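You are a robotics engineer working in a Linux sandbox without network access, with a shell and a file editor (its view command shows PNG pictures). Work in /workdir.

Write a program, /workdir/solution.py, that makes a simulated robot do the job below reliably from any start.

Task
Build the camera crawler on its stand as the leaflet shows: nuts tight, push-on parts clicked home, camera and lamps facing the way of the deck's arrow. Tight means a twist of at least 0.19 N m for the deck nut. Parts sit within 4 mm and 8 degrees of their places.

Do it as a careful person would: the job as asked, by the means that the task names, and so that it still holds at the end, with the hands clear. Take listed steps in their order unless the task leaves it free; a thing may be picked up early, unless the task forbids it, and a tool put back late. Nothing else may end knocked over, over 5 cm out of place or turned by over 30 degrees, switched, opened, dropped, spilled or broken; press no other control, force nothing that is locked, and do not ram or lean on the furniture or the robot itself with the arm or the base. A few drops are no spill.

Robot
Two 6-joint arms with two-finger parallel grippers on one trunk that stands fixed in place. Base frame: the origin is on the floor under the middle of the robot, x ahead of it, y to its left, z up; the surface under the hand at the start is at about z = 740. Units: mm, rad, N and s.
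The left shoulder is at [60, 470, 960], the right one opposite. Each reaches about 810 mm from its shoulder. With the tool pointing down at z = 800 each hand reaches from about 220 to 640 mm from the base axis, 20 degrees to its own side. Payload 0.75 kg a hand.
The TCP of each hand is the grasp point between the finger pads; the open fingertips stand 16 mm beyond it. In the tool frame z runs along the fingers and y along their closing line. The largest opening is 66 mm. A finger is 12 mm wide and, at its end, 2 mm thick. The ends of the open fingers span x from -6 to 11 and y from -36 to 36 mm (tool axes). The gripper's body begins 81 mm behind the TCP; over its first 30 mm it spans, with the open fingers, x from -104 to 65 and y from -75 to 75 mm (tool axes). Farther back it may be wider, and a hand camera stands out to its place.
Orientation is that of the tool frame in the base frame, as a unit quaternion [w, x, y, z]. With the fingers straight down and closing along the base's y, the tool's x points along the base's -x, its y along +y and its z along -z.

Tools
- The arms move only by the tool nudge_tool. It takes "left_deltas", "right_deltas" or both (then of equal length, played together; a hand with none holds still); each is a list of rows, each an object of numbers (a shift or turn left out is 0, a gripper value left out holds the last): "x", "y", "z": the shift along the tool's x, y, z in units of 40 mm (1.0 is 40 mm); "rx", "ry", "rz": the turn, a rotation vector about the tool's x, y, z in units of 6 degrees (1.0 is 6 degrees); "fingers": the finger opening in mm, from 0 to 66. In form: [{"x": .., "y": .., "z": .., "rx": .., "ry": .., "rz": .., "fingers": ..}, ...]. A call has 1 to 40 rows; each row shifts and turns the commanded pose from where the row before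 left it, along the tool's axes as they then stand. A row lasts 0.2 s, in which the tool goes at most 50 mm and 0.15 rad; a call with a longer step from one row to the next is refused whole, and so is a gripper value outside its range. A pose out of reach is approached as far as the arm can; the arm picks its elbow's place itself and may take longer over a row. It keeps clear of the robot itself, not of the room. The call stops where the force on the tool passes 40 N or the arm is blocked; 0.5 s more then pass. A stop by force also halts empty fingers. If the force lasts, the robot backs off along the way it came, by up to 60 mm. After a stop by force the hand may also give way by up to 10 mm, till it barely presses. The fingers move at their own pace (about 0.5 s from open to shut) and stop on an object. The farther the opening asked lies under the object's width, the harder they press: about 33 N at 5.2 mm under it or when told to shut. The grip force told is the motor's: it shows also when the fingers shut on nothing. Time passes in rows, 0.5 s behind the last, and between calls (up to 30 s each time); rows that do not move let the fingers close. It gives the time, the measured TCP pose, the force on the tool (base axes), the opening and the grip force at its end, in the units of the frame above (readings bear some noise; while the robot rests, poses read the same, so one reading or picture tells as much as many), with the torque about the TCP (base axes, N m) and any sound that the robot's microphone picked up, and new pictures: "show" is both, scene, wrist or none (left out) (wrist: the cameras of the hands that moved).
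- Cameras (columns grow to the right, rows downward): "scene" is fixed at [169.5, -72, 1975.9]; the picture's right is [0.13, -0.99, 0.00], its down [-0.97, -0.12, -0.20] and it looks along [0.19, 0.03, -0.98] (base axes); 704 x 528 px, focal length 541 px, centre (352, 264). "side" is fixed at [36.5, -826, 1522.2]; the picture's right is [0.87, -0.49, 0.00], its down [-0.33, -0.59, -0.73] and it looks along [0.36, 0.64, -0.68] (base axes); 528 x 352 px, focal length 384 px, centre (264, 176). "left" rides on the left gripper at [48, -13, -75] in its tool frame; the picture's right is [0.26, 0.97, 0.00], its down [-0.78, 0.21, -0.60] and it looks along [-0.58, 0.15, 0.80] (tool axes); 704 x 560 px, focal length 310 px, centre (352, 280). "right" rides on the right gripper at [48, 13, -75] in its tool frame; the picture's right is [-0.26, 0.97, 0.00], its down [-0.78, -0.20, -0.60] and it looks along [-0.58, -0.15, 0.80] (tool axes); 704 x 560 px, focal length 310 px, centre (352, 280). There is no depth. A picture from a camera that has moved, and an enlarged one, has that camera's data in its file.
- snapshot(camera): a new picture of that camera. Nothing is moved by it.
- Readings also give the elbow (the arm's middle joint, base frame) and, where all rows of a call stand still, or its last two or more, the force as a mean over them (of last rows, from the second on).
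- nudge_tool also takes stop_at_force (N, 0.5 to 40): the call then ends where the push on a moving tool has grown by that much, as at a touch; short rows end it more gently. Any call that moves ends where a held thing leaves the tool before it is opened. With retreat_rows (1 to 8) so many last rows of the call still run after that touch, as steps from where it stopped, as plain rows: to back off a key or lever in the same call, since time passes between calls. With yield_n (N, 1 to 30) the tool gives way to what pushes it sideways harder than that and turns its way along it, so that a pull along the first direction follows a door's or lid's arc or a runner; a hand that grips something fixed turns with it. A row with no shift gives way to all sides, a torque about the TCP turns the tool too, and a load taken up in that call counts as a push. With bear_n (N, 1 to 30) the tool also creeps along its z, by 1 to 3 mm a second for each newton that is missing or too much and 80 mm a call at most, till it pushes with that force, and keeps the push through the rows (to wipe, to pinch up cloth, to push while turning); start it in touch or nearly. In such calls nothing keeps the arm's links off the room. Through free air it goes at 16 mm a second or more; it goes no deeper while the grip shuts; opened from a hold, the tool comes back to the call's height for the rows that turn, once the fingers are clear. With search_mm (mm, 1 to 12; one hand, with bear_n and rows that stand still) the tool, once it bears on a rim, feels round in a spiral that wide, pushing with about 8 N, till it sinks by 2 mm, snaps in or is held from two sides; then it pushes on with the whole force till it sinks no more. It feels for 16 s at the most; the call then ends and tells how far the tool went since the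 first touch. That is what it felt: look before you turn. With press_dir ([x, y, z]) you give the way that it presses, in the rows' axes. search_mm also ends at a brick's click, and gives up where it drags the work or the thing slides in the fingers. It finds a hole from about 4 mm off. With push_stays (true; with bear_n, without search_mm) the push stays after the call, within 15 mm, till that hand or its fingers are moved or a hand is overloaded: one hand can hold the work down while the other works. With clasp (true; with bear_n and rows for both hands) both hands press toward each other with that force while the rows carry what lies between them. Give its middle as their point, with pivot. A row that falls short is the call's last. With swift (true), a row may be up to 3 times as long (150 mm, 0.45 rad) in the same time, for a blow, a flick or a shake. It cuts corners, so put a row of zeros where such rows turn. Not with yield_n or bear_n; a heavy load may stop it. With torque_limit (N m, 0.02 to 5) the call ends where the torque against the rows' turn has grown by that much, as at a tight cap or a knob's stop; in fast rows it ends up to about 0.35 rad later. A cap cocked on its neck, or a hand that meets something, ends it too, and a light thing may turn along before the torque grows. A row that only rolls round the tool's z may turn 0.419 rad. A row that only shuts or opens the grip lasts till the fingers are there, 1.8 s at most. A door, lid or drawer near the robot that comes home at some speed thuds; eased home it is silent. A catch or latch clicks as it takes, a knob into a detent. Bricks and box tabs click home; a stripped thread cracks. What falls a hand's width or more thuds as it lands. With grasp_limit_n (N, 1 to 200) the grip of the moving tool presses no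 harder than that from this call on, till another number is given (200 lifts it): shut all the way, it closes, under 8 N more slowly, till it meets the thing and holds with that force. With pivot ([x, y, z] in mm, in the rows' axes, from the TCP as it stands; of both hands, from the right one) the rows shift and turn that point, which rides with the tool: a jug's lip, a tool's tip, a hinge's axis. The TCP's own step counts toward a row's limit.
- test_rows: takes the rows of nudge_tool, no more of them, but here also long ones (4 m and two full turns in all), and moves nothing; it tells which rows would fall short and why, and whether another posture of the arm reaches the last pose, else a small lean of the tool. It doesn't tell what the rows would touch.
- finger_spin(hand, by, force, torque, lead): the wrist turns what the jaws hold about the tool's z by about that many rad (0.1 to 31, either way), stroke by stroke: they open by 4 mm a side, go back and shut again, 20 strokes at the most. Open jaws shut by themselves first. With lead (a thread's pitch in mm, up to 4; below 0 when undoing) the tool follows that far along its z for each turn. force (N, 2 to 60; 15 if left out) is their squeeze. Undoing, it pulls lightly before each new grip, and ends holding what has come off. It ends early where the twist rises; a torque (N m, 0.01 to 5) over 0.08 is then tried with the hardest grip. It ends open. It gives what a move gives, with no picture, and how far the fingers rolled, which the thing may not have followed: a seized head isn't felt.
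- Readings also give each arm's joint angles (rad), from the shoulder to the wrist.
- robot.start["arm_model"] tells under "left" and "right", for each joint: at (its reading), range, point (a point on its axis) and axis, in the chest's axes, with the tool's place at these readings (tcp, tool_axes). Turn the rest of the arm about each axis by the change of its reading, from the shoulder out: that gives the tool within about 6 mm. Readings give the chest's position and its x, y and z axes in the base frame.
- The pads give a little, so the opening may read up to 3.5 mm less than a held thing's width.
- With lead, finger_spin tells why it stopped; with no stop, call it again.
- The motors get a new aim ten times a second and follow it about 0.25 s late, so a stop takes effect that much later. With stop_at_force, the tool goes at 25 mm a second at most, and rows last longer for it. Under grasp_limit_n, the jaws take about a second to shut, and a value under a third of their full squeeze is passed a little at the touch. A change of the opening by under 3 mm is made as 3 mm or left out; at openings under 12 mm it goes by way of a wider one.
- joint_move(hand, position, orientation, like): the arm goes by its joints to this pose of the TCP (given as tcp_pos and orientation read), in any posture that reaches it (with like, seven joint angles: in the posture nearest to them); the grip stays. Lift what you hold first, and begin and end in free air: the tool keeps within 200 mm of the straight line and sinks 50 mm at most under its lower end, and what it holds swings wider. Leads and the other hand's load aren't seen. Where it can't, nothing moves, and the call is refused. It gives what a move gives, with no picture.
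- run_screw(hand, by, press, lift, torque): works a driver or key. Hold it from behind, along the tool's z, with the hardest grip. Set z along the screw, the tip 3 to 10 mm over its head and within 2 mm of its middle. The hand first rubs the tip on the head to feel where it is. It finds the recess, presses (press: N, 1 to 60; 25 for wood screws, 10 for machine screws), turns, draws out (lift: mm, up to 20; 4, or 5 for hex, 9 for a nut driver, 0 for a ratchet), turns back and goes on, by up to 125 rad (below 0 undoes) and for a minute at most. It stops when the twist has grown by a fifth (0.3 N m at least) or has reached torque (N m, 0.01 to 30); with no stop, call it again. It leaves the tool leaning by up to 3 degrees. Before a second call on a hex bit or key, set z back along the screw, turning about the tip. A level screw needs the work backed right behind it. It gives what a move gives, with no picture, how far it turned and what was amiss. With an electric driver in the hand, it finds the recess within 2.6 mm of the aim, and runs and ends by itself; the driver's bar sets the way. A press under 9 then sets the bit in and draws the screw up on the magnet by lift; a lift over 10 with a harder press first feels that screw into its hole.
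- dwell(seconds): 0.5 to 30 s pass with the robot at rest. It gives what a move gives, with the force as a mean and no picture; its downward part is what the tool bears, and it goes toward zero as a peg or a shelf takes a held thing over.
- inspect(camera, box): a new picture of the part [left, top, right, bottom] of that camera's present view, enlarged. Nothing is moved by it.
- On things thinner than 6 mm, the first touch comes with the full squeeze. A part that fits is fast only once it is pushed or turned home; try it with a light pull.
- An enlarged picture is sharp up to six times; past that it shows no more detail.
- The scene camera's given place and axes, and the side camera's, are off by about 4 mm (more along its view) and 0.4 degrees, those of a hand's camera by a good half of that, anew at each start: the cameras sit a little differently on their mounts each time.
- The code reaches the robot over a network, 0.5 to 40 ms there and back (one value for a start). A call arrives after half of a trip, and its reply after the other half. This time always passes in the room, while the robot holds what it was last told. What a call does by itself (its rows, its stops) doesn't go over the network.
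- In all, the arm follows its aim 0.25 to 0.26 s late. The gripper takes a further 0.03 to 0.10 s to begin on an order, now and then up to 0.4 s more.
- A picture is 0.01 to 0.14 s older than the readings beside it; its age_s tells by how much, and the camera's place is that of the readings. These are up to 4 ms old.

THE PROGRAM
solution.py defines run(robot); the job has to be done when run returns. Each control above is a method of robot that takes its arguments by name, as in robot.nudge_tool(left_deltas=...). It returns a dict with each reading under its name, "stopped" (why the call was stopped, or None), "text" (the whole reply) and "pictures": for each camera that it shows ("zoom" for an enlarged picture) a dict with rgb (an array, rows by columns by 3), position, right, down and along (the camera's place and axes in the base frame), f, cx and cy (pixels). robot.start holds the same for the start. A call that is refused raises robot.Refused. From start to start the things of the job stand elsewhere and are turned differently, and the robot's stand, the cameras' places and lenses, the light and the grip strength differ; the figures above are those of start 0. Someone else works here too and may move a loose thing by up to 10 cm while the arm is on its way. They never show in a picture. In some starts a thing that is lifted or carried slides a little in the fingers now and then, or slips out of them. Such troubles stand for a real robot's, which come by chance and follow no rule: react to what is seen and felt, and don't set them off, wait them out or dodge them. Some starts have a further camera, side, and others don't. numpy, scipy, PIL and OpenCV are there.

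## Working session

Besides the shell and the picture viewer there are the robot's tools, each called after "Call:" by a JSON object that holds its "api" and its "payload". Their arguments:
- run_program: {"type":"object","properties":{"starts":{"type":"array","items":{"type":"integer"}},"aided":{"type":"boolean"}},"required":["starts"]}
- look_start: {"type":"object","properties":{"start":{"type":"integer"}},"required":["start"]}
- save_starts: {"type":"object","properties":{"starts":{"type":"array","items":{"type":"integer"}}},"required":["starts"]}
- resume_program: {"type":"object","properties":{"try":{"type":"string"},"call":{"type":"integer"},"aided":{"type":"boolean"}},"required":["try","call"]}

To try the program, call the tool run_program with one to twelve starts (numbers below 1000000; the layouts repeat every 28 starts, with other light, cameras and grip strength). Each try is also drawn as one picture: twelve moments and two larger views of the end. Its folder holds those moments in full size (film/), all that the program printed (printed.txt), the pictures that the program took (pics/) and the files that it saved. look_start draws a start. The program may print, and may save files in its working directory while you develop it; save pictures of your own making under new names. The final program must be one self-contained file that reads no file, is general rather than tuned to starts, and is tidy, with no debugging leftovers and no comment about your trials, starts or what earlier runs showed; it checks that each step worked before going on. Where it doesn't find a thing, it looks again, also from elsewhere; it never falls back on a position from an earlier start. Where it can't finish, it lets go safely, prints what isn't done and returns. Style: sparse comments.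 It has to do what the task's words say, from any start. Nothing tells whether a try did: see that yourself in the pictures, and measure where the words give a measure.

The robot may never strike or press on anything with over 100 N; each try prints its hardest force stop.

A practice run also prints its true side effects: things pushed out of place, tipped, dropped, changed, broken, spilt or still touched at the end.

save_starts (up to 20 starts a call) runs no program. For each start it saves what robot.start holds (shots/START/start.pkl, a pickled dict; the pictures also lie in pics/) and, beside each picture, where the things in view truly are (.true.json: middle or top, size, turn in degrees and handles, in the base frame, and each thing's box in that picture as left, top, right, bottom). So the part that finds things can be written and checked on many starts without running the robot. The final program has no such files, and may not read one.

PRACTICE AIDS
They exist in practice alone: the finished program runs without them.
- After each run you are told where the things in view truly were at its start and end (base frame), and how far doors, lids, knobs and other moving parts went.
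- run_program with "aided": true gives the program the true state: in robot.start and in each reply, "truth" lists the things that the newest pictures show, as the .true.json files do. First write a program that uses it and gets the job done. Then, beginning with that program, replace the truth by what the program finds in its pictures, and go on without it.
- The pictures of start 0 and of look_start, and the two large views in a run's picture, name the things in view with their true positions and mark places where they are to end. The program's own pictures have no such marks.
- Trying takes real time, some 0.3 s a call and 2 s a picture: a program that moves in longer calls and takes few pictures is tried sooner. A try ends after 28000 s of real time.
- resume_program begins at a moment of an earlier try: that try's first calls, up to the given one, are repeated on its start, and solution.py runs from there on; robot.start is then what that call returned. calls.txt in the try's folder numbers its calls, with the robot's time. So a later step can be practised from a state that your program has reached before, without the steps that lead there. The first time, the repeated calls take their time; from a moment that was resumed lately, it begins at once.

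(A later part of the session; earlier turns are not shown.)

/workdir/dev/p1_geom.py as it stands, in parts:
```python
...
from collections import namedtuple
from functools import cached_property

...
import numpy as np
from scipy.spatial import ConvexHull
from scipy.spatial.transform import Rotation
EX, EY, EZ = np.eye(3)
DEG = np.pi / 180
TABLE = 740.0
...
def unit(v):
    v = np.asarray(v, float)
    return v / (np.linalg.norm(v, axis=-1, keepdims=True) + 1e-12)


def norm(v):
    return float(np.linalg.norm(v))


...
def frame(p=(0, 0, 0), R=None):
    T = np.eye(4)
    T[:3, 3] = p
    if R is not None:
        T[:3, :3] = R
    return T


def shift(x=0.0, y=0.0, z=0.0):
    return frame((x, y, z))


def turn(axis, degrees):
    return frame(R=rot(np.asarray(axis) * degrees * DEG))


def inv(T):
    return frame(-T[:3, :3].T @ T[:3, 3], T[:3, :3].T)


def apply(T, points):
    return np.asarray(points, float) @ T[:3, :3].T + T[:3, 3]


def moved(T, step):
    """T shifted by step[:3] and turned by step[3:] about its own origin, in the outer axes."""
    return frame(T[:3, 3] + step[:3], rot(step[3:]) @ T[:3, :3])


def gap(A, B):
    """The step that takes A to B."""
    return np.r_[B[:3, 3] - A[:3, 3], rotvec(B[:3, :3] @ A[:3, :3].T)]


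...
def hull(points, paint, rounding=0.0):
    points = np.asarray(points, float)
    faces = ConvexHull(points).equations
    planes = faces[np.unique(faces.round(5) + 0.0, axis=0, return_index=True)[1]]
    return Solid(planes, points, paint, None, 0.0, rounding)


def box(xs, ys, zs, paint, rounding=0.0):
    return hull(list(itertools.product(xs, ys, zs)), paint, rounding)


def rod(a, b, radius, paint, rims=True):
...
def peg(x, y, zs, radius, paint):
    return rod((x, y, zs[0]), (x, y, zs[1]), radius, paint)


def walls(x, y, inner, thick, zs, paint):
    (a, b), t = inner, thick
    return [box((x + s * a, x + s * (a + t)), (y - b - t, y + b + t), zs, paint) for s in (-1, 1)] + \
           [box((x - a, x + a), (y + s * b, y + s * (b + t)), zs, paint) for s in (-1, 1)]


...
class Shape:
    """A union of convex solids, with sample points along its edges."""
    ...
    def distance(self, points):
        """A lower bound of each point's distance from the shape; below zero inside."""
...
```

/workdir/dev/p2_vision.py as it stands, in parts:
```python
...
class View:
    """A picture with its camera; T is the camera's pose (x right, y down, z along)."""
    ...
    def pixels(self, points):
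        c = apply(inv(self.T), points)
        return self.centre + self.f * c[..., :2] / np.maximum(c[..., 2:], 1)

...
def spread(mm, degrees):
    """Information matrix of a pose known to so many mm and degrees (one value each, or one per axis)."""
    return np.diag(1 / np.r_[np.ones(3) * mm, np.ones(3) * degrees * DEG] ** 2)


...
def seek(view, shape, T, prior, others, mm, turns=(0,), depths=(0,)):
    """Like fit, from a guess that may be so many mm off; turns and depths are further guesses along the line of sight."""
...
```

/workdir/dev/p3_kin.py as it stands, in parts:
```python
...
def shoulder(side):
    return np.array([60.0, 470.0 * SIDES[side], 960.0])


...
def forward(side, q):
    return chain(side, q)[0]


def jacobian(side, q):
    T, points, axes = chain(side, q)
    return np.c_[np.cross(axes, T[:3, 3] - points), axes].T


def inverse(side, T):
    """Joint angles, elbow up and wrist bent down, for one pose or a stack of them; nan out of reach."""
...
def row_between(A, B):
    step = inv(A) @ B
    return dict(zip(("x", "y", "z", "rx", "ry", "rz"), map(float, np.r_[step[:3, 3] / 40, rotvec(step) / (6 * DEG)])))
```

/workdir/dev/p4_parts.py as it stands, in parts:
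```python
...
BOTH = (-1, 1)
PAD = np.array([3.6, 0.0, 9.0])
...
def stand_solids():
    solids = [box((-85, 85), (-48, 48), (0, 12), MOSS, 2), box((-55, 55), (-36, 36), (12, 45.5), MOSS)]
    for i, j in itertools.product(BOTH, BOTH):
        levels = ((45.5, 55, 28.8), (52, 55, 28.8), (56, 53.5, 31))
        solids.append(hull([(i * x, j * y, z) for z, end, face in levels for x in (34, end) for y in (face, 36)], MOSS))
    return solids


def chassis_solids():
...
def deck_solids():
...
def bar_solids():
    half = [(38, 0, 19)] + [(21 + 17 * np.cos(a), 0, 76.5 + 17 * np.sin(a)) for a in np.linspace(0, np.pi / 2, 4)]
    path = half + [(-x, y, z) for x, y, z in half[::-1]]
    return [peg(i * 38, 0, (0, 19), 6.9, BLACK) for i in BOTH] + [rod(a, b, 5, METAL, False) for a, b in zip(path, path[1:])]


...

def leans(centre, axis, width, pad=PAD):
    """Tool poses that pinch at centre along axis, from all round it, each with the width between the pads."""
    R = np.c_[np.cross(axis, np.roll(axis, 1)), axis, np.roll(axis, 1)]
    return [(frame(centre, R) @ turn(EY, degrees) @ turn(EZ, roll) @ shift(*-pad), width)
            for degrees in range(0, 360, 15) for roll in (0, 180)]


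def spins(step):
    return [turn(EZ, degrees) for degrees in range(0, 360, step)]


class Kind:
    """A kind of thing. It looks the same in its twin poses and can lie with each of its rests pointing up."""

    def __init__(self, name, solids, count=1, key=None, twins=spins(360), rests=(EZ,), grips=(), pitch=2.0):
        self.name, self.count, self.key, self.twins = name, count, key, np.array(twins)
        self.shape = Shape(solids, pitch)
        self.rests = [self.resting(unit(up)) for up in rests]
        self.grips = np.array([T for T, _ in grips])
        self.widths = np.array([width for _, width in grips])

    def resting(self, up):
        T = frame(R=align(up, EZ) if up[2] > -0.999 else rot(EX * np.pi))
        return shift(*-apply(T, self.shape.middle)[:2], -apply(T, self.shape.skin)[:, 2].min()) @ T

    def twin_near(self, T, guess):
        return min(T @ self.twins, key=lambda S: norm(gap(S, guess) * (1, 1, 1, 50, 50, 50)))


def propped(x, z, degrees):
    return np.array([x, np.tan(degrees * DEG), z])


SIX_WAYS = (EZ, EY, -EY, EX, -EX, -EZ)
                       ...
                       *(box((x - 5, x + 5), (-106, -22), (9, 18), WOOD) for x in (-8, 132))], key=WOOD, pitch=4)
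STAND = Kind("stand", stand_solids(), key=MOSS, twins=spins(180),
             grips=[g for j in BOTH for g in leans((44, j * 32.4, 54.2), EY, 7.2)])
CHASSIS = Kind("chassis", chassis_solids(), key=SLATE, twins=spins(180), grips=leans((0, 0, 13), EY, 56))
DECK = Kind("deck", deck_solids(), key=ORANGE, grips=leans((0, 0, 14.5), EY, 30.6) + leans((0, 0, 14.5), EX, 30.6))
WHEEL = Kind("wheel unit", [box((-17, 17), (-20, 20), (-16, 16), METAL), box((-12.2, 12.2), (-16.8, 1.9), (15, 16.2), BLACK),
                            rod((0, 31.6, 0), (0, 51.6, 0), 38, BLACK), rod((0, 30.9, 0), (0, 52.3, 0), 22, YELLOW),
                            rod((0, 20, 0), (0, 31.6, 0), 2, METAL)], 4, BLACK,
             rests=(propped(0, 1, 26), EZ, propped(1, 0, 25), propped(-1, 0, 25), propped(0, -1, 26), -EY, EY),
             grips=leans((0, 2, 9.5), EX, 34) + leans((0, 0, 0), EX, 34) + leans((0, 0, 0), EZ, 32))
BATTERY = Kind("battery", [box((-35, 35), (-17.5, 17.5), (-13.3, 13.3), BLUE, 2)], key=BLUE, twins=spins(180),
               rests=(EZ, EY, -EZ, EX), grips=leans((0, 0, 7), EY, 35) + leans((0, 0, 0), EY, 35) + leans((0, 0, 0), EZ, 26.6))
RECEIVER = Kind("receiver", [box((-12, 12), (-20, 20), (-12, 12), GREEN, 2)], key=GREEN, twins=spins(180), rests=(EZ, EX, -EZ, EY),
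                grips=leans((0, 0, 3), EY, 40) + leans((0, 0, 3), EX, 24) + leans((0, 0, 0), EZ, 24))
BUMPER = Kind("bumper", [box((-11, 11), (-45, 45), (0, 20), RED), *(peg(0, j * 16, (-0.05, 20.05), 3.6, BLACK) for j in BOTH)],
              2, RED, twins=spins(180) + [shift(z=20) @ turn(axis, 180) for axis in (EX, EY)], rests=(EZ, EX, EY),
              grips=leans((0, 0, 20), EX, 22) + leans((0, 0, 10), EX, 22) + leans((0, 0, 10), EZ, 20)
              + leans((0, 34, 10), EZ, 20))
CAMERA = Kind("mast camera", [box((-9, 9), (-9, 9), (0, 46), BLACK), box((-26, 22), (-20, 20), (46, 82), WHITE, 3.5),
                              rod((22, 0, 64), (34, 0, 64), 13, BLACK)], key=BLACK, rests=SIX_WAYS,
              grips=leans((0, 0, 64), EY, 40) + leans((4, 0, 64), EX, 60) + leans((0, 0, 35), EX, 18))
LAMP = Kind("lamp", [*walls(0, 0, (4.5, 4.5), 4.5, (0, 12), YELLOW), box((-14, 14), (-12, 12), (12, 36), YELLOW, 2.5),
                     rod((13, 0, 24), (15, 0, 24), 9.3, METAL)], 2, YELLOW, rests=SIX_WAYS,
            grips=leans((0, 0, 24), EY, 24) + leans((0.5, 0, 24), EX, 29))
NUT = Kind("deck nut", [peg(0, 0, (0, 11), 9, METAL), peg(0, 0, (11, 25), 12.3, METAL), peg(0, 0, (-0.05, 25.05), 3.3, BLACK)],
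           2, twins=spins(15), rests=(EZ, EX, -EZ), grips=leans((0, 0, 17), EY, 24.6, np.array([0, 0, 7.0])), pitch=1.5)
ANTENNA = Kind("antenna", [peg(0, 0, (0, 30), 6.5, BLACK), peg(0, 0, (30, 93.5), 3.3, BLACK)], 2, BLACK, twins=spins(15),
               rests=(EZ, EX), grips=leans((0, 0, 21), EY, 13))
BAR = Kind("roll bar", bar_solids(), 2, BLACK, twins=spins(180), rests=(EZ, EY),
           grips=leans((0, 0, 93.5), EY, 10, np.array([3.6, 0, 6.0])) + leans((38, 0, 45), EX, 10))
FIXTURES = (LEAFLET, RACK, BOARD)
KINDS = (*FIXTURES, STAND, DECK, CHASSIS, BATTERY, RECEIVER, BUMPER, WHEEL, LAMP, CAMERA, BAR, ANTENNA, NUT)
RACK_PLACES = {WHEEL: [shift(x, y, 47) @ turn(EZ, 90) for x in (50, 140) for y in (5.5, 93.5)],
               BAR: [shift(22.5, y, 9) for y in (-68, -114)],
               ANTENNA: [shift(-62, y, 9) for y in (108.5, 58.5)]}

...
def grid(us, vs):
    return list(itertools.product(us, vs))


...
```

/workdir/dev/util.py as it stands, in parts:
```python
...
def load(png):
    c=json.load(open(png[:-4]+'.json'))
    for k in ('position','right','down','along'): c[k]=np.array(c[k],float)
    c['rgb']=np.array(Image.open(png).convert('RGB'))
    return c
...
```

```bash
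cd /workdir/dev; sed -i 's/^from functools import cached_property/from functools import cached_property, lru_cache/; s/^from scipy.spatial import ConvexHull/from scipy.optimize import least_squares\nfrom scipy.spatial import ConvexHull/' p1_geom.py
cat > p5_arm.py <<'E'


# ---------------------------------------------------------------- the arms

FRICTION = np.array([3.0, 11.0, 4.0, 5.0, 4.5, 4.5]) / 1000
STIFFNESS = np.array([75, 265, 200, 55, 100, 12]) * 1000.0
UNFELT = np.array([0.4, 0.5, 0.5, 1.5, 1.5, 2.5]) / 1000
WIDEST = 66.0
BLADES = Shape([hull([(x, side * (33 + y), z) for xs, ys, z in (((-1.4, 8.8), (0, 0.8), 16.5), ((-20.4, 18.7), (5.3, 26), -36))
                      for x in xs for y in ys], BLACK) for side in BOTH], 1.0)
BLADES.edges = BLADES.edges[BLADES.edges[:, 2] > -25]


class Trouble(Exception):
    """A step did not go as planned."""


@lru_cache
def finger_shape(opening):
    """What the fingers hide from their camera."""
    solids, y = [], opening / 2
    for s in BOTH:
        levels = (((-2.4, 9.8), (-0.5, 1.8), 17.5), ((-27, 23), (6, 29), -52))
        solids += [hull([(x, s * (y + t), z) for xs, ts, z in levels for x in xs for t in ts], FINGER),
                   rod((22, s * (y + 5), -48), (22, s * (y + 24), -48), 10.5, FINGER),
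                   box((-24, 24), (s * (y + 6), s * (y + 28)), (-82, -52), FINGER)]
    return Shape(solids, 50)


def zoom_box(view, points):
    """The smallest box of the picture's own shape that holds the points, as far as the picture does."""
    uv = np.clip(view.pixels(points), 0, view.size)
    half = view.size * np.clip((np.ptp(uv, axis=0) / view.size).max(), 1 / 6, 1) / 2
    middle = np.clip((uv.min(0) + uv.max(0)) / 2, half, view.size - half)
    return [float(x) for x in np.r_[middle - half, middle + half]]


class Arm:
    """Moves one arm in true joint angles, which are the readings plus offsets."""

    def __init__(self, robot, side):
        self.robot, self.side = robot, side
        self.lens = View.of(robot.start["pictures"][side])
        self.offsets, self.drift, self.gains = np.zeros(6), np.zeros(3), np.ones(3)
        self.load = self.hold = None
        self.read(robot.start)
        self.mount = self.told_mount = frame((47.63, -12.65 * SIDES[side], -75), self.pose[:3, :3].T @ self.lens.T[:3, :3])
        self.drift = (self.lens.T @ inv(self.mount))[:3, 3] - self.pose[:3, 3]
        self.read(robot.start)
        self.aim, self.way, self.bias = self.joints.copy(), np.zeros(6), np.zeros(6)
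        self.opening = WIDEST

    def read(self, reply):
        w, x, y, z = reply[self.side + "_orientation"]
        told = frame(reply[self.side + "_tcp_pos"] + self.drift, Rotation.from_quat([x, y, z, w]).as_matrix())
        joints = inverse(self.side, told)
        if np.isnan(joints).any():
            joints = np.delete(reply[self.side + "_joint angles"], 2) * np.where([1, 0, 0, 1, 0, 1], -SIDES[self.side], 1)
        self.joints, self.width, self.reply = joints, reply[self.side + "_grip_width"], reply
        self.force = np.array(reply[self.side + "_ft_force"])

    @property
    def q(self):
        return self.joints + self.offsets

    @property
    def pose(self):
        return forward(self.side, self.q)

    def solve(self, T):
        q = inverse(self.side, T)
        if np.isnan(q).any():
            raise Trouble("a pose is out of reach")
        if q.ndim == 1 and abs(q[5] - self.q[5]) > 5 and abs(q[5]) > 3:
            q[5] -= 2 * np.pi * np.sign(q[5])
        return q

    def rows_to(self, aim):
        aim = np.clip(aim, LOWEST, HIGHEST)
        for n in itertools.count(max(1, int(np.abs(aim - self.aim).max() / 0.14))):
            poses = [forward(self.side, q) for q in np.linspace(self.aim, aim, n + 1)]
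            steps = np.array([gap(a, b) for a, b in zip(poses, poses[1:])])
            if np.linalg.norm(steps[:, :3], axis=1).max() < 42 and np.linalg.norm(steps[:, 3:], axis=1).max() < 0.14:
                self.aim = aim
                return [row_between(a, b) for a, b in zip(poses, poses[1:])]

    def send(self, rows, **options):
        while rows:
            self.read(self.robot.nudge_tool(**{self.side + "_deltas": rows[:40]}, **options))
            trace("nudge", self, len(rows), options)  #D
            rows = rows[40:]
            if self.reply["stopped"]:
                self.aim, self.way, self.bias = self.joints.copy(), np.zeros(6), np.zeros(6)
                raise Trouble(f"the {self.side} arm was stopped: {self.reply['stopped']}")

    def follow(self, path, push=None, free=True, opening=None, **options):
        """Go through these joint angles, aiming ahead of each joint's friction and of the push it is to give."""
        rows, last = [], self.q
        for q in path:
            felt = np.abs(q - last) > UNFELT
            self.way = np.where(felt, np.sign(q - last), self.way)
            aim = np.where(felt | (not free), q, last) - self.offsets + self.bias + self.way * FRICTION
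            if push is not None:
                aim += jacobian(self.side, q).T @ np.r_[push, np.zeros(6 - len(push))] / STIFFNESS
            rows += self.rows_to(aim)
            last = np.where(felt, q, last)
        if opening is not None and opening != self.opening:
            self.opening = rows[0]["fingers"] = float(opening)
        self.send(rows, **options)
        if free:
            self.learn()

    def learn(self):
        self.bias = self.aim - self.joints - self.way * FRICTION

    def line(self, T, **options):
        """Go straight to the pose."""
        start = self.pose
        step = gap(start, T)
        n = 1 + int(max(norm(step[:3]) / 25, norm(step[3:]) / 0.1))
        self.follow([self.solve(moved(start, step * (i + 1) / n)) for i in range(n)], **options)

    def miss(self, T):
        step = gap(self.pose, T)
        return max(norm(step[:3]), 60 * norm(step[3:]))

    def reach(self, T, within=0.7, tries=4, **options):
        """Go straight to the pose and correct what is left; tells whether it got there."""
        for _ in range(tries):
            self.line(T, **options)
            if self.miss(T) < within:
                return True
        return False

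    def grip(self, opening, **options):
        self.opening = float(opening)
        self.send([{"fingers": self.opening}], **options)

    def camera(self, joints=None):
        return forward(self.side, (self.joints if joints is None else joints) + self.offsets) @ self.mount

    def picture(self, points=None):
        """A view from the hand, enlarged round the points, and the joint readings that go with it."""
        if points is None:
            picture = self.robot.snapshot(camera=self.side)["pictures"][self.side]
        else:
            whole = View(self.lens.rgb, self.lens.f, *self.lens.centre, self.camera())
            picture = self.robot.inspect(camera=self.side, box=zoom_box(whole, points))["pictures"]["zoom"]
        view = View.of(picture, self.gains)
        joints = inverse(self.side, view.T @ inv(self.told_mount))
        view.joints = self.joints if np.isnan(joints).any() else joints
        view.T = self.camera(view.joints)
        view.hand = view.T @ inv(self.mount)
        view.hidden = [(finger_shape(round(self.width)), view.hand)]
        return view

    def find_fingers(self, views):
        """Set the camera's mount by the open fingers in its views."""
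        views = [View(v.rgb, v.f, *v.centre, self.told_mount) for v in views]
        prior = spread(2, 0.25)
        starts = [seek(v, BLADES, np.eye(4), prior, (), 5, depths=(-2.5, 0, 2.5)) for v in views[:3]]
        found = fit(views, BLADES, np.eye(4), prior, spans=(4, 2), start=max(starts, key=lambda f: f.score).T)
        trace("fingers", self.side, found.score, gap(np.eye(4), found.T))  #D
        if found.score > 0.3:
            self.mount = inv(found.T) @ self.told_mount


Sighting = namedtuple("Sighting", "arm joints thing seen info")


def sighting(arm, view, thing, found, prior):
    """What a fit tells of the thing's pose before the camera, apart from the prior and with the slop of the arm."""
    back = np.kron(np.eye(2), view.T[:3, :3].T)
    doubt = np.linalg.inv(found.info - 0.9 * prior) + np.linalg.inv(spread(*((0.5, 0.15) if arm else (1.0, 0.5))))
    return Sighting(arm, view.joints if arm else view.T, thing, inv(view.T) @ found.T,
                    np.linalg.cholesky(np.linalg.inv(back @ doubt @ back.T)).T)


def calibrate(arms, sightings, flat):
    """Solve for joint offsets, camera mounts, the scene camera's error and the poses of the things seen."""
    things = list(dict.fromkeys(s.thing for s in sightings))
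    sizes = np.concatenate([np.r_[[0.03] * 6, [0.3] * 3, [0.3 * DEG] * 3]] * 2 + [[4, 4, 7, 0.007, 0.007, 0.007]] +
                           [[20, 20, 0.2, 0.001, 0.001, 0.2] if t in flat else [20, 20, 10, 0.2, 0.2, 0.2] for t in things])

    def unpack(x):
        x = (x * sizes).reshape(-1, 6)
        mounts = [moved(shift(z=10), x[2 * i + 1]) @ shift(z=-10) @ arm.mount for i, arm in enumerate(arms)]
        return (x[0], x[2]), mounts, moved(np.eye(4), x[4]), [moved(t.T, step) for t, step in zip(things, x[5:])]

    def misses(x):
        offsets, mounts, scene, poses = unpack(x)
        out = []
        for s in sightings:
            i = arms.index(s.arm) if s.arm else None
            eye = forward(s.arm.side, s.joints + offsets[i]) @ mounts[i] if s.arm else s.joints @ scene
            out.append(s.info @ gap(s.seen, inv(eye) @ poses[things.index(s.thing)]))
        return np.r_[np.ravel(out), x]

    result = least_squares(misses, np.zeros(len(sizes)), loss="soft_l1", f_scale=1.5, max_nfev=25, ftol=1e-4)
    offsets, mounts, scene, poses = unpack(result.x)
    trace("calibrate", np.abs(result.fun[:6 * len(sightings)]).reshape(-1, 6).max(1), (result.x * sizes)[:30].reshape(-1, 6) * [1e3, 1e3, 1e3, 1e3, 1e3, 1e3])  #D
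    for arm, offset, mount in zip(arms, offsets, mounts):
        arm.offsets, arm.mount = offset, mount
    for thing, T in zip(things, poses):
        thing.T = T
    return scene
E
cat > p7_plan.py <<'E'


# ---------------------------------------------------------------- planning

RELAY = 7.0
Seat = namedtuple("Seat", "step kind base place depth")
SEATS = [Seat(2, CHASSIS, STAND, shift(z=45.5), 10.5),
         *(Seat(3, WHEEL, CHASSIS, shift(i * 78, j * 25, 24.3) @ turn(EZ, 90 - 90 * j), 15.7) for i in BOTH for j in BOTH),
         *(Seat(4, BUMPER, CHASSIS, shift(i * 113, 0, 8), 15.5) for i in BOTH),
         Seat(4, BATTERY, CHASSIS, shift(z=25.7), 11.6),
         Seat(5, DECK, CHASSIS, shift(z=42), 18),
         *(Seat(6, NUT, DECK, shift(i * 50, 0, 4), 14) for i in BOTH),
         Seat(7, CAMERA, DECK, shift(z=4), 18),
         Seat(7, RECEIVER, DECK, shift(-83, 0, 16), 6),
         *(Seat(8, LAMP, DECK, shift(82, j * 30, 4), 11) for j in BOTH),
         *(Seat(9, ANTENNA, DECK, shift(-86, j * 38, 4), 11.5) for j in BOTH),
         *(Seat(10, BAR, DECK, shift(0, j * 40, 4), 11.2) for j in BOTH)]
HELD_ABOVE = {BUMPER: 9.0, NUT: 4.0}


def block_points(xs, ys, zs, pitch):
    axes = [np.linspace(a, b, 2 + int(abs(b - a) / pitch)) for a, b in (xs, ys, zs)]
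    points = np.array(list(itertools.product(*axes)))
    return points[((points == points.min(0)) | (points == points.max(0))).any(1)]


BODY = np.vstack([block_points((-28, 28), (-76, 76), (-112, -81), 14), block_points((28, 66), (-30, 30), (-115, -62), 14),
                  block_points((-106, -55), (-26, 26), (-153, -92), 14), block_points((-40, 40), (-40, 40), (-235, -112), 22)])


@lru_cache
def finger_points(opening):
    points = []
    for back in (0, 3, 6, 10, 14, 19, 25, 32, 40, 50, 60, 72, 84, 96):
        xs = np.linspace(max(-1.6 - 0.37 * back, -27), min(9 + 0.2 * back, 23) + 10 * (55 < back < 75), 4 + back // 14)
        ys = np.linspace(min(0.09 * back, 5), min(1.6 + 0.47 * back, 28), 2 + back // 25)
        points += [(x, s * (opening / 2 + y), 16.5 - back) for x in xs for y in ys for s in BOTH]
    return np.array(points)


def spread_out(poses, points):
    return points @ np.swapaxes(poses[..., :3, :3], -1, -2) + poses[..., None, :3, 3]


def crowding(terrain, tools, opening):
    """The cost of how near the gripper comes to the terrain in these poses; infinite where it touches."""
    fingers, body = spread_out(tools, finger_points(round(opening))), spread_out(tools, BODY)
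    cost = np.where((terrain.room(fingers, 1) > 1.2) & (terrain.room(body, 9) > 4), 0.0, np.inf)
    return cost + 2.0 * (terrain.room(fingers, 3) < 1.2) + 0.6 * (terrain.room(fingers, 6) < 1.2) + (terrain.room(body, 18) < 12)


def strain(arm, tools, lift=0.0):
    """The cost of the arm's posture for these poses; infinite where it can't take them, or can't rise so far from them."""
    q = inverse(arm.side, tools) - arm.offsets
    bend, wrist = q[..., 2] - ELBOW_BEND, q[..., 4]
    tilt = np.arccos(np.clip(-tools[..., 2, 2], -1, 1))
    cost = 2.2 * tilt ** 2 + 30 * np.maximum(0.6 - bend, 0) ** 2 + 25 * np.maximum(0.6 - wrist, 0) ** 2 + 0.02 * q[..., 5] ** 2
    able = (bend > 0.3) & (bend < 2.6) & (wrist > 0.3) & (wrist < 2.05) & (np.abs(q[..., 3]) < 2) & (np.abs(q[..., 5]) < 2.92)
    if lift:
        q = inverse(arm.side, shift(z=lift) @ tools) - arm.offsets
        able &= (q[..., 2] - ELBOW_BEND > 0.22) & (q[..., 4] > 0.22) & (np.abs(q[..., 5]) < 3)
    return np.where(able, cost, np.inf)


def raised(arm, T, height):
    """The pose lifted, and drawn in or stood up as far as the arm then needs."""
    T = shift(z=height) @ T
    out = unit((T[:3, 3] - shoulder(arm.side)) * (1, 1, 0))
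    for _ in range(60):
        q = inverse(arm.side, T) - arm.offsets
        if not q[2] - ELBOW_BEND > 0.28:
            T = frame(-4 * out) @ T
        elif q[4] < 0.28 or abs(q[3]) > 2.1:
            T = moved(T, np.r_[0, 0, 0, np.cross(EZ, out) * 0.04])
        else:
            break
    return T


def open_for(width):
    """The openings to come at a thing with, the better one first."""
    return [min(WIDEST, width + spare) for spare in (12, 6)]


@lru_cache(maxsize=None)
def grip_fits(kind, index, up):
    """Whether the open gripper clears the thing itself in this grip and on the way up from it."""
    T, width = kind.grips[index], kind.widths[index]
    points = apply(T, np.vstack([finger_points(round(open_for(width)[0])), finger_points(round(width + 3)), BODY]))
    points = np.vstack([points + h * unit(up) for h in ((0, 8, 18, 30, 50) if any(up) else (0,))])
    points = points[np.linalg.norm(points - kind.shape.middle, axis=1) < kind.shape.reach + 3]
    return bool(len(points) == 0 or kind.shape.distance(points).min() > 0.9)


def way_up(tool):
    """The way out of a grip: upward, square to the closing line."""
    return unit(EZ - tool[2, 1] * tool[:3, 1])


Option = namedtuple("Option", "place arm grip part tool cost")


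class Options:
    """The ways in which the arms could hold a thing at some places, with costs that are checked when needed."""

    def __init__(self, arms, kind, places, terrain, lift=30, upright=False):
        self.arms, self.kind, self.terrain = arms, kind, terrain
        parts = (np.array(places)[:, None] @ kind.twins).reshape(-1, 4, 4)
        rise = np.einsum("pi,gij->pgj", parts[:, 2, :3], kind.grips[:, :3, :3])
        fits = np.array([grip_fits(kind, g, (0, 0, 0)) for g in range(len(kind.grips))])
        p, g = np.nonzero((rise[..., 2] < (-0.99 if upright else 0.1)) & (np.abs(rise[..., 1]) < 0.62) & fits)
        tools = parts[p] @ kind.grips[g]
        corners = np.array([(x, y, z) for xs, ys, z in (((-1.6, 9), (-12, 12), 16.5), ((-28, 66), (-30, 30), -62),
                                                        ((-106, 28), (-30, 30), -92)) for x, y in grid(xs, ys)])
        above = (tools[:, 2, :3] @ corners.T + tools[:, 2, 3:]).min(1, initial=1e9) > TABLE + 1.5
        p, g, tools = p[above], g[above], tools[above]
        costs = np.array([strain(arm, tools, lift) for arm in arms]) + 6 * tools[:, 2, 1] ** 2 + kind.grip_costs[g]
        self.arm, k = np.nonzero(np.isfinite(costs))
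        self.place, self.grip, self.part, self.tool = p[k] // len(kind.twins), g[k], parts[p[k]], tools[k]
        self.cost, self.checked = costs[self.arm, k], np.zeros(len(k), bool)
        self.hold = self.arm * len(kind.grips) + self.grip

    def check(self, i):
        """Add the cost of crowding to that option, once; tells whether it rose."""
        if self.checked[i]:
            return False
        tool, width = self.tool[i], self.kind.widths[self.grip[i]]
        extra = min(spare + crowding(self.terrain, np.array([tool, frame(30 * way_up(tool)) @ tool]), opening).max()
                    for opening, spare in zip(open_for(width), (0, 0.7)))
        up = tuple(np.round(4 * way_up(tool) @ self.part[i, :3, :3]).astype(int))
        if np.isfinite(extra) and not grip_fits(self.kind, int(self.grip[i]), up):
            extra = np.inf
        self.cost[i] += extra
        self.checked[i] = True
        return extra > 0

    def __getitem__(self, i):
        return Option(self.place[i], self.arms[self.arm[i]], self.grip[i], self.part[i], self.tool[i], self.cost[i])


def least_by(group, count, costs):
    """For each group its least cost and the index that has it."""
    best, which = np.full(count, np.inf), np.zeros(count, int)
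    np.minimum.at(best, group, costs)
    k = np.flatnonzero(costs == best[group])
    which[group[k]] = k
    return best, which


Route = namedtuple("Route", "cost pick put direct")


def best_route(start, goal, between=None, relays=(0,)):
    """The cheapest chain of grips from start to goal, by way of so many places between; gives its first leg."""
    holds = len(start.arms) * len(start.kind.grips)
    if between is None or not len(between.cost):
        relays = [n for n in relays if n == 0]
    while len(start.cost) and relays:
        levels, rests = [least_by(goal.hold, holds, goal.cost)], [None]
        for _ in range(max(relays)):
            rests.append(least_by(between.place, between.place.max() + 1, between.cost + levels[-1][0][between.hold]))
            levels.append(least_by(between.hold, holds, RELAY + between.cost + rests[-1][0][between.place]))
        totals = np.array([start.cost + levels[n][0][start.hold] for n in relays])
        n, i = np.unravel_index(totals.argmin(), totals.shape)
        if not np.isfinite(totals[n, i]):
            break
        links, hold = [(start, i)], start.hold[i]
        for level in range(relays[n], 0, -1):
            down = levels[level][1][hold]
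            up = rests[level][1][between.place[down]]
            links += [(between, down), (between, up)]
            hold = between.hold[up]
        links.append((goal, levels[0][1][hold]))
        if not any([options.check(k) for options, k in links]):
            return Route(totals[n, i], start[i], links[1][0][links[1][1]], relays[n] == 0)
    return None


def free_places(arms, kind, terrain, ground):
    """Poses on clear, level ground in which a thing of that kind can be put down."""
    radius = max(np.linalg.norm(apply(rest, kind.shape.skin)[:, :2], axis=1).max() for rest in kind.lays)
    heights, spots = terrain.heights[::4, ::4], []
    for level in (TABLE, TABLE + 9):
        clear = 4 * cv2.distanceTransform(((np.abs(heights - level) < 1) & ground[::4, ::4]).astype(np.uint8), cv2.DIST_L2, 5)
        spots += [(*(AREA_LO + (4 * i, 4 * j)), level, clear[i, j]) for i, j in np.argwhere(clear > radius + 8)
                  if i % 3 == j % 3 == 0]
    if not spots:
        return []
    spots = np.array(spots)
    far = np.array([np.linalg.norm(spots[:, :2] - shoulder(arm.side)[:2], axis=1) for arm in arms])
    tight = 2.5 * np.maximum(radius + 45 - spots[:, 3], 0)
    picked = []
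    for cost, count in ((far.max(0), 5), *((np.abs(d - 470) + 0.15 * far.max(0), 2) for d in far)):
        cost = cost + tight
        for _ in range(count):
            picked.append(spots[cost.argmin(), :3])
            cost[np.linalg.norm(spots[:, :2] - picked[-1][:2], axis=1) < 50] += 1000
    ways = []
    for way in (S @ rest for rest in kind.lays for S in spins(30)):
        if not ways or np.abs((way @ kind.twins)[:, None, :3, :3] - np.array(ways)[:, :3, :3]).max((2, 3)).min() > 0.02:
            ways.append(way)
    return [frame(spot) @ way for spot in picked for way in ways]


def clear_path(arm, terrain, goal, opening):
    """Joint waypoints to the goal pose that keep the hand and its load off the terrain."""
    points = np.vstack([finger_points(round(max(opening, arm.width)))[::3], BODY])
    if arm.load:
        points = np.vstack([points, apply(arm.hold, arm.load.shape.skin[::3])])

    def room(a, b):
        n = 2 + int(np.abs((b - a) * (550, 500, 450, 250, 250, 120)).max() / 12)
        return terrain.room(spread_out(np.array([forward(arm.side, q) for q in np.linspace(a, b, n)]), points), 18).min()

    start, end, best = arm.pose, arm.solve(goal), (-np.inf, None)
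    for level in (0, 830, 870, 910, 950, 1000, 1060, 1130):
        ups = [inverse(arm.side, raised(arm, T, h)) if h > 8 else q
               for T, q in ((start, arm.q), (goal, end)) for h in [level - T[2, 3]]]
        if not np.isnan(ups).any():
            path = [ups[0]] * (ups[0] is not arm.q and level - start[2, 3] > 8) + [ups[1]] * (level - goal[2, 3] > 8) + [end]
            best = max(best, (room(*ups), path), key=lambda b: b[0])
            if best[0] > 22:
                break
    if best[0] < -5:
        raise Trouble("there is no clear path")
    return best[1]
E
python3 - <<'E'
s=open('/workdir/dev/p4_parts.py').read()
s=s.replace('''def leans(centre, axis, width, pad=PAD):
    """Tool poses that pinch at centre along axis, from all round it, each with the width between the pads."""''','''def leans(centre, axis, width, cost=0.0, pad=PAD):
    """Tool poses that pinch at centre along axis, from all round it, each with its width and how poor a grip it is."""''')
s=s.replace("@ shift(*-pad), width)","@ shift(*-pad), width, cost)")
s=s.replace('''        self.grips = np.array([T for T, _ in grips])
        self.widths = np.array([width for _, width in grips])
''','''        self.lays = [self.rests[i] for i in lays]
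        self.grips, self.widths, self.grip_costs = (np.array([grip[i] for grip in grips]) for i in range(3))
''')
s=s.replace("rests=(EZ,), grips=(), pitch=2.0):","rests=(EZ,), lays=(0,), grips=(), pitch=2.0):")
s=s.replace('''can lie with each of its rests pointing up."""''','''can lie with each of its rests pointing up;
    lays are the rests that it may be put down in."""''')
a=s.index("STAND = Kind"); b=s.index("FIXTURES = ")
s=s[:a]+'''STAND = Kind("stand", stand_solids(), key=MOSS, twins=spins(180),
             grips=[g for j in BOTH for g in leans((44, j * 32.4, 54.4), EY, 7.2) + leans((44.5, j * 32.4, 54.4), EX, 21, 2)])
CHASSIS = Kind("chassis", chassis_solids(), key=SLATE, twins=spins(180), grips=leans((0, 0, 14), EY, 56))
DECK = Kind("deck", deck_solids(), key=ORANGE, grips=leans((0, 0, 15), EY, 30.6) + leans((0, 0, 15), EX, 30.6))
WHEEL = Kind("wheel unit", [box((-17, 17), (-20, 20), (-16, 16), METAL), box((-12.2, 12.2), (-16.8, 1.9), (15, 16.2), BLACK),
                            rod((0, 31.6, 0), (0, 51.6, 0), 38, BLACK), rod((0, 30.9, 0), (0, 52.3, 0), 22, YELLOW),
                            rod((0, 20, 0), (0, 31.6, 0), 2, METAL)], 4, BLACK,
             rests=(propped(0, 1, 26), EZ, propped(1, 0, 25), propped(-1, 0, 25), propped(0, -1, 26), -EY, EY), lays=(0, 2, 3, 5),
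             grips=leans((0, 2, 10), EX, 34) + leans((0, -2, 0), EX, 34, 0.3) + leans((0, -2, 0), EZ, 32, 0.3))
BATTERY = Kind("battery", [box((-35, 35), (-17.5, 17.5), (-13.3, 13.3), BLUE, 2)], key=BLUE, twins=spins(180),
               rests=(EZ, EY, -EZ, EX), lays=(0, 1, 3),
               grips=leans((0, 0, 8.5), EY, 35) + leans((0, 0, 0), EY, 35, 0.3) + leans((0, 0, 0), EZ, 26.6, 0.3)
               + leans((22, 0, 0), EY, 35, 1))
RECEIVER = Kind("receiver", [box((-12, 12), (-20, 20), (-12, 12), GREEN, 2)], key=GREEN, twins=spins(180),
                rests=(EZ, EX, -EZ, EY), lays=(0, 1),
                grips=leans((0, 0, 4), EY, 40) + leans((0, 0, 4), EX, 24) + leans((0, 0, 0), EY, 40, 0.3))
BUMPER = Kind("bumper", [box((-11, 11), (-45, 45), (0, 20), RED), *(peg(0, j * 16, (-0.05, 20.05), 3.6, BLACK) for j in BOTH)],
              2, RED, twins=spins(180) + [shift(z=20) @ turn(axis, 180) for axis in (EX, EY)], rests=(EZ, EX, EY), lays=(0, 1, 2),
              grips=leans((0, 0, 20), EX, 22) + leans((0, 0, 11), EX, 22) + leans((0, 0, 10), EZ, 20)
              + leans((0, 34, 10), EZ, 20, 1) + leans((0, 34, 10), EX, 22, 1))
CAMERA = Kind("mast camera", [box((-9, 9), (-9, 9), (0, 46), BLACK), box((-26, 22), (-20, 20), (46, 82), WHITE, 3.5),
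                              rod((22, 0, 64), (34, 0, 64), 13, BLACK)], key=BLACK, rests=SIX_WAYS, lays=(1, 2, 3, 5),
              grips=leans((0, 0, 64), EY, 40) + leans((4, 0, 64), EX, 60, 0.7) + leans((0, 0, 32), EX, 18, 1.5))
LAMP = Kind("lamp", [*walls(0, 0, (4.5, 4.5), 4.5, (0, 12), YELLOW), box((-14, 14), (-12, 12), (12, 36), YELLOW, 2.5),
                     rod((13, 0, 24), (15, 0, 24), 9.3, METAL)], 2, YELLOW, rests=SIX_WAYS, lays=(0, 1, 2, 3),
            grips=leans((0, 0, 24), EY, 24) + leans((0.5, 0, 24), EX, 29))
NUT = Kind("deck nut", [peg(0, 0, (0, 11), 9, METAL), peg(0, 0, (11, 25), 12.3, METAL), peg(0, 0, (-0.05, 25.05), 3.3, BLACK)],
           2, twins=spins(15), rests=(EZ, EX, -EZ), lays=(0, 1),
           grips=leans((0, 0, 18), EY, 24.6, pad=np.array([0, 0, 9.0])), pitch=1.5)
ANTENNA = Kind("antenna", [peg(0, 0, (0, 30), 6.5, BLACK), peg(0, 0, (30, 93.5), 3.3, BLACK)], 2, BLACK, twins=spins(15),
               rests=(EZ, EX), grips=leans((0, 0, 21), EY, 13))
BAR = Kind("roll bar", bar_solids(), 2, BLACK, twins=spins(180), rests=(EZ, EY),
           grips=leans((0, 0, 93.5), EY, 10, pad=np.array([3.6, 0, 7.0])) + leans((38, 0, 50), EX, 10, 3))
'''+s[b:]
open('/workdir/dev/p4_parts.py','w').write(s)
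E
```

```text
(no output)
```

```bash
cd /workdir; ls; ls dev; wc -l dev/p*.py
```

```text
dev
pics
runs
shots
solution.py
start0
tab.py
base0.py
data.py
e1.py
e2.py
e3.py
exp0.py
lib.py
mk.sh
mont.py
o10.pkl
o10r.pkl
o9.pkl
obs_scene.pkl
old
p1_geom.py
p2_vision.py
p3_kin.py
p4_parts.py
p5_arm.py
p6_find.py
p7_plan.py
par.json
pm.py
t1.py
t10.py
t11.py
t12.py
t13.py
t14.py
t15.py
t16.py
t17.py
t17.sh
t18.py
t19.py
t2.py
t3.py
t4.py
t5.py
t6.py
t7.py
t8.py
t9.py
util.py
  221 dev/p1_geom.py
  285 dev/p2_vision.py
   54 dev/p3_kin.py
  170 dev/p4_parts.py
  206 dev/p5_arm.py
  261 dev/p6_find.py
  226 dev/p7_plan.py
  142 dev/pm.py
 1565 total
```

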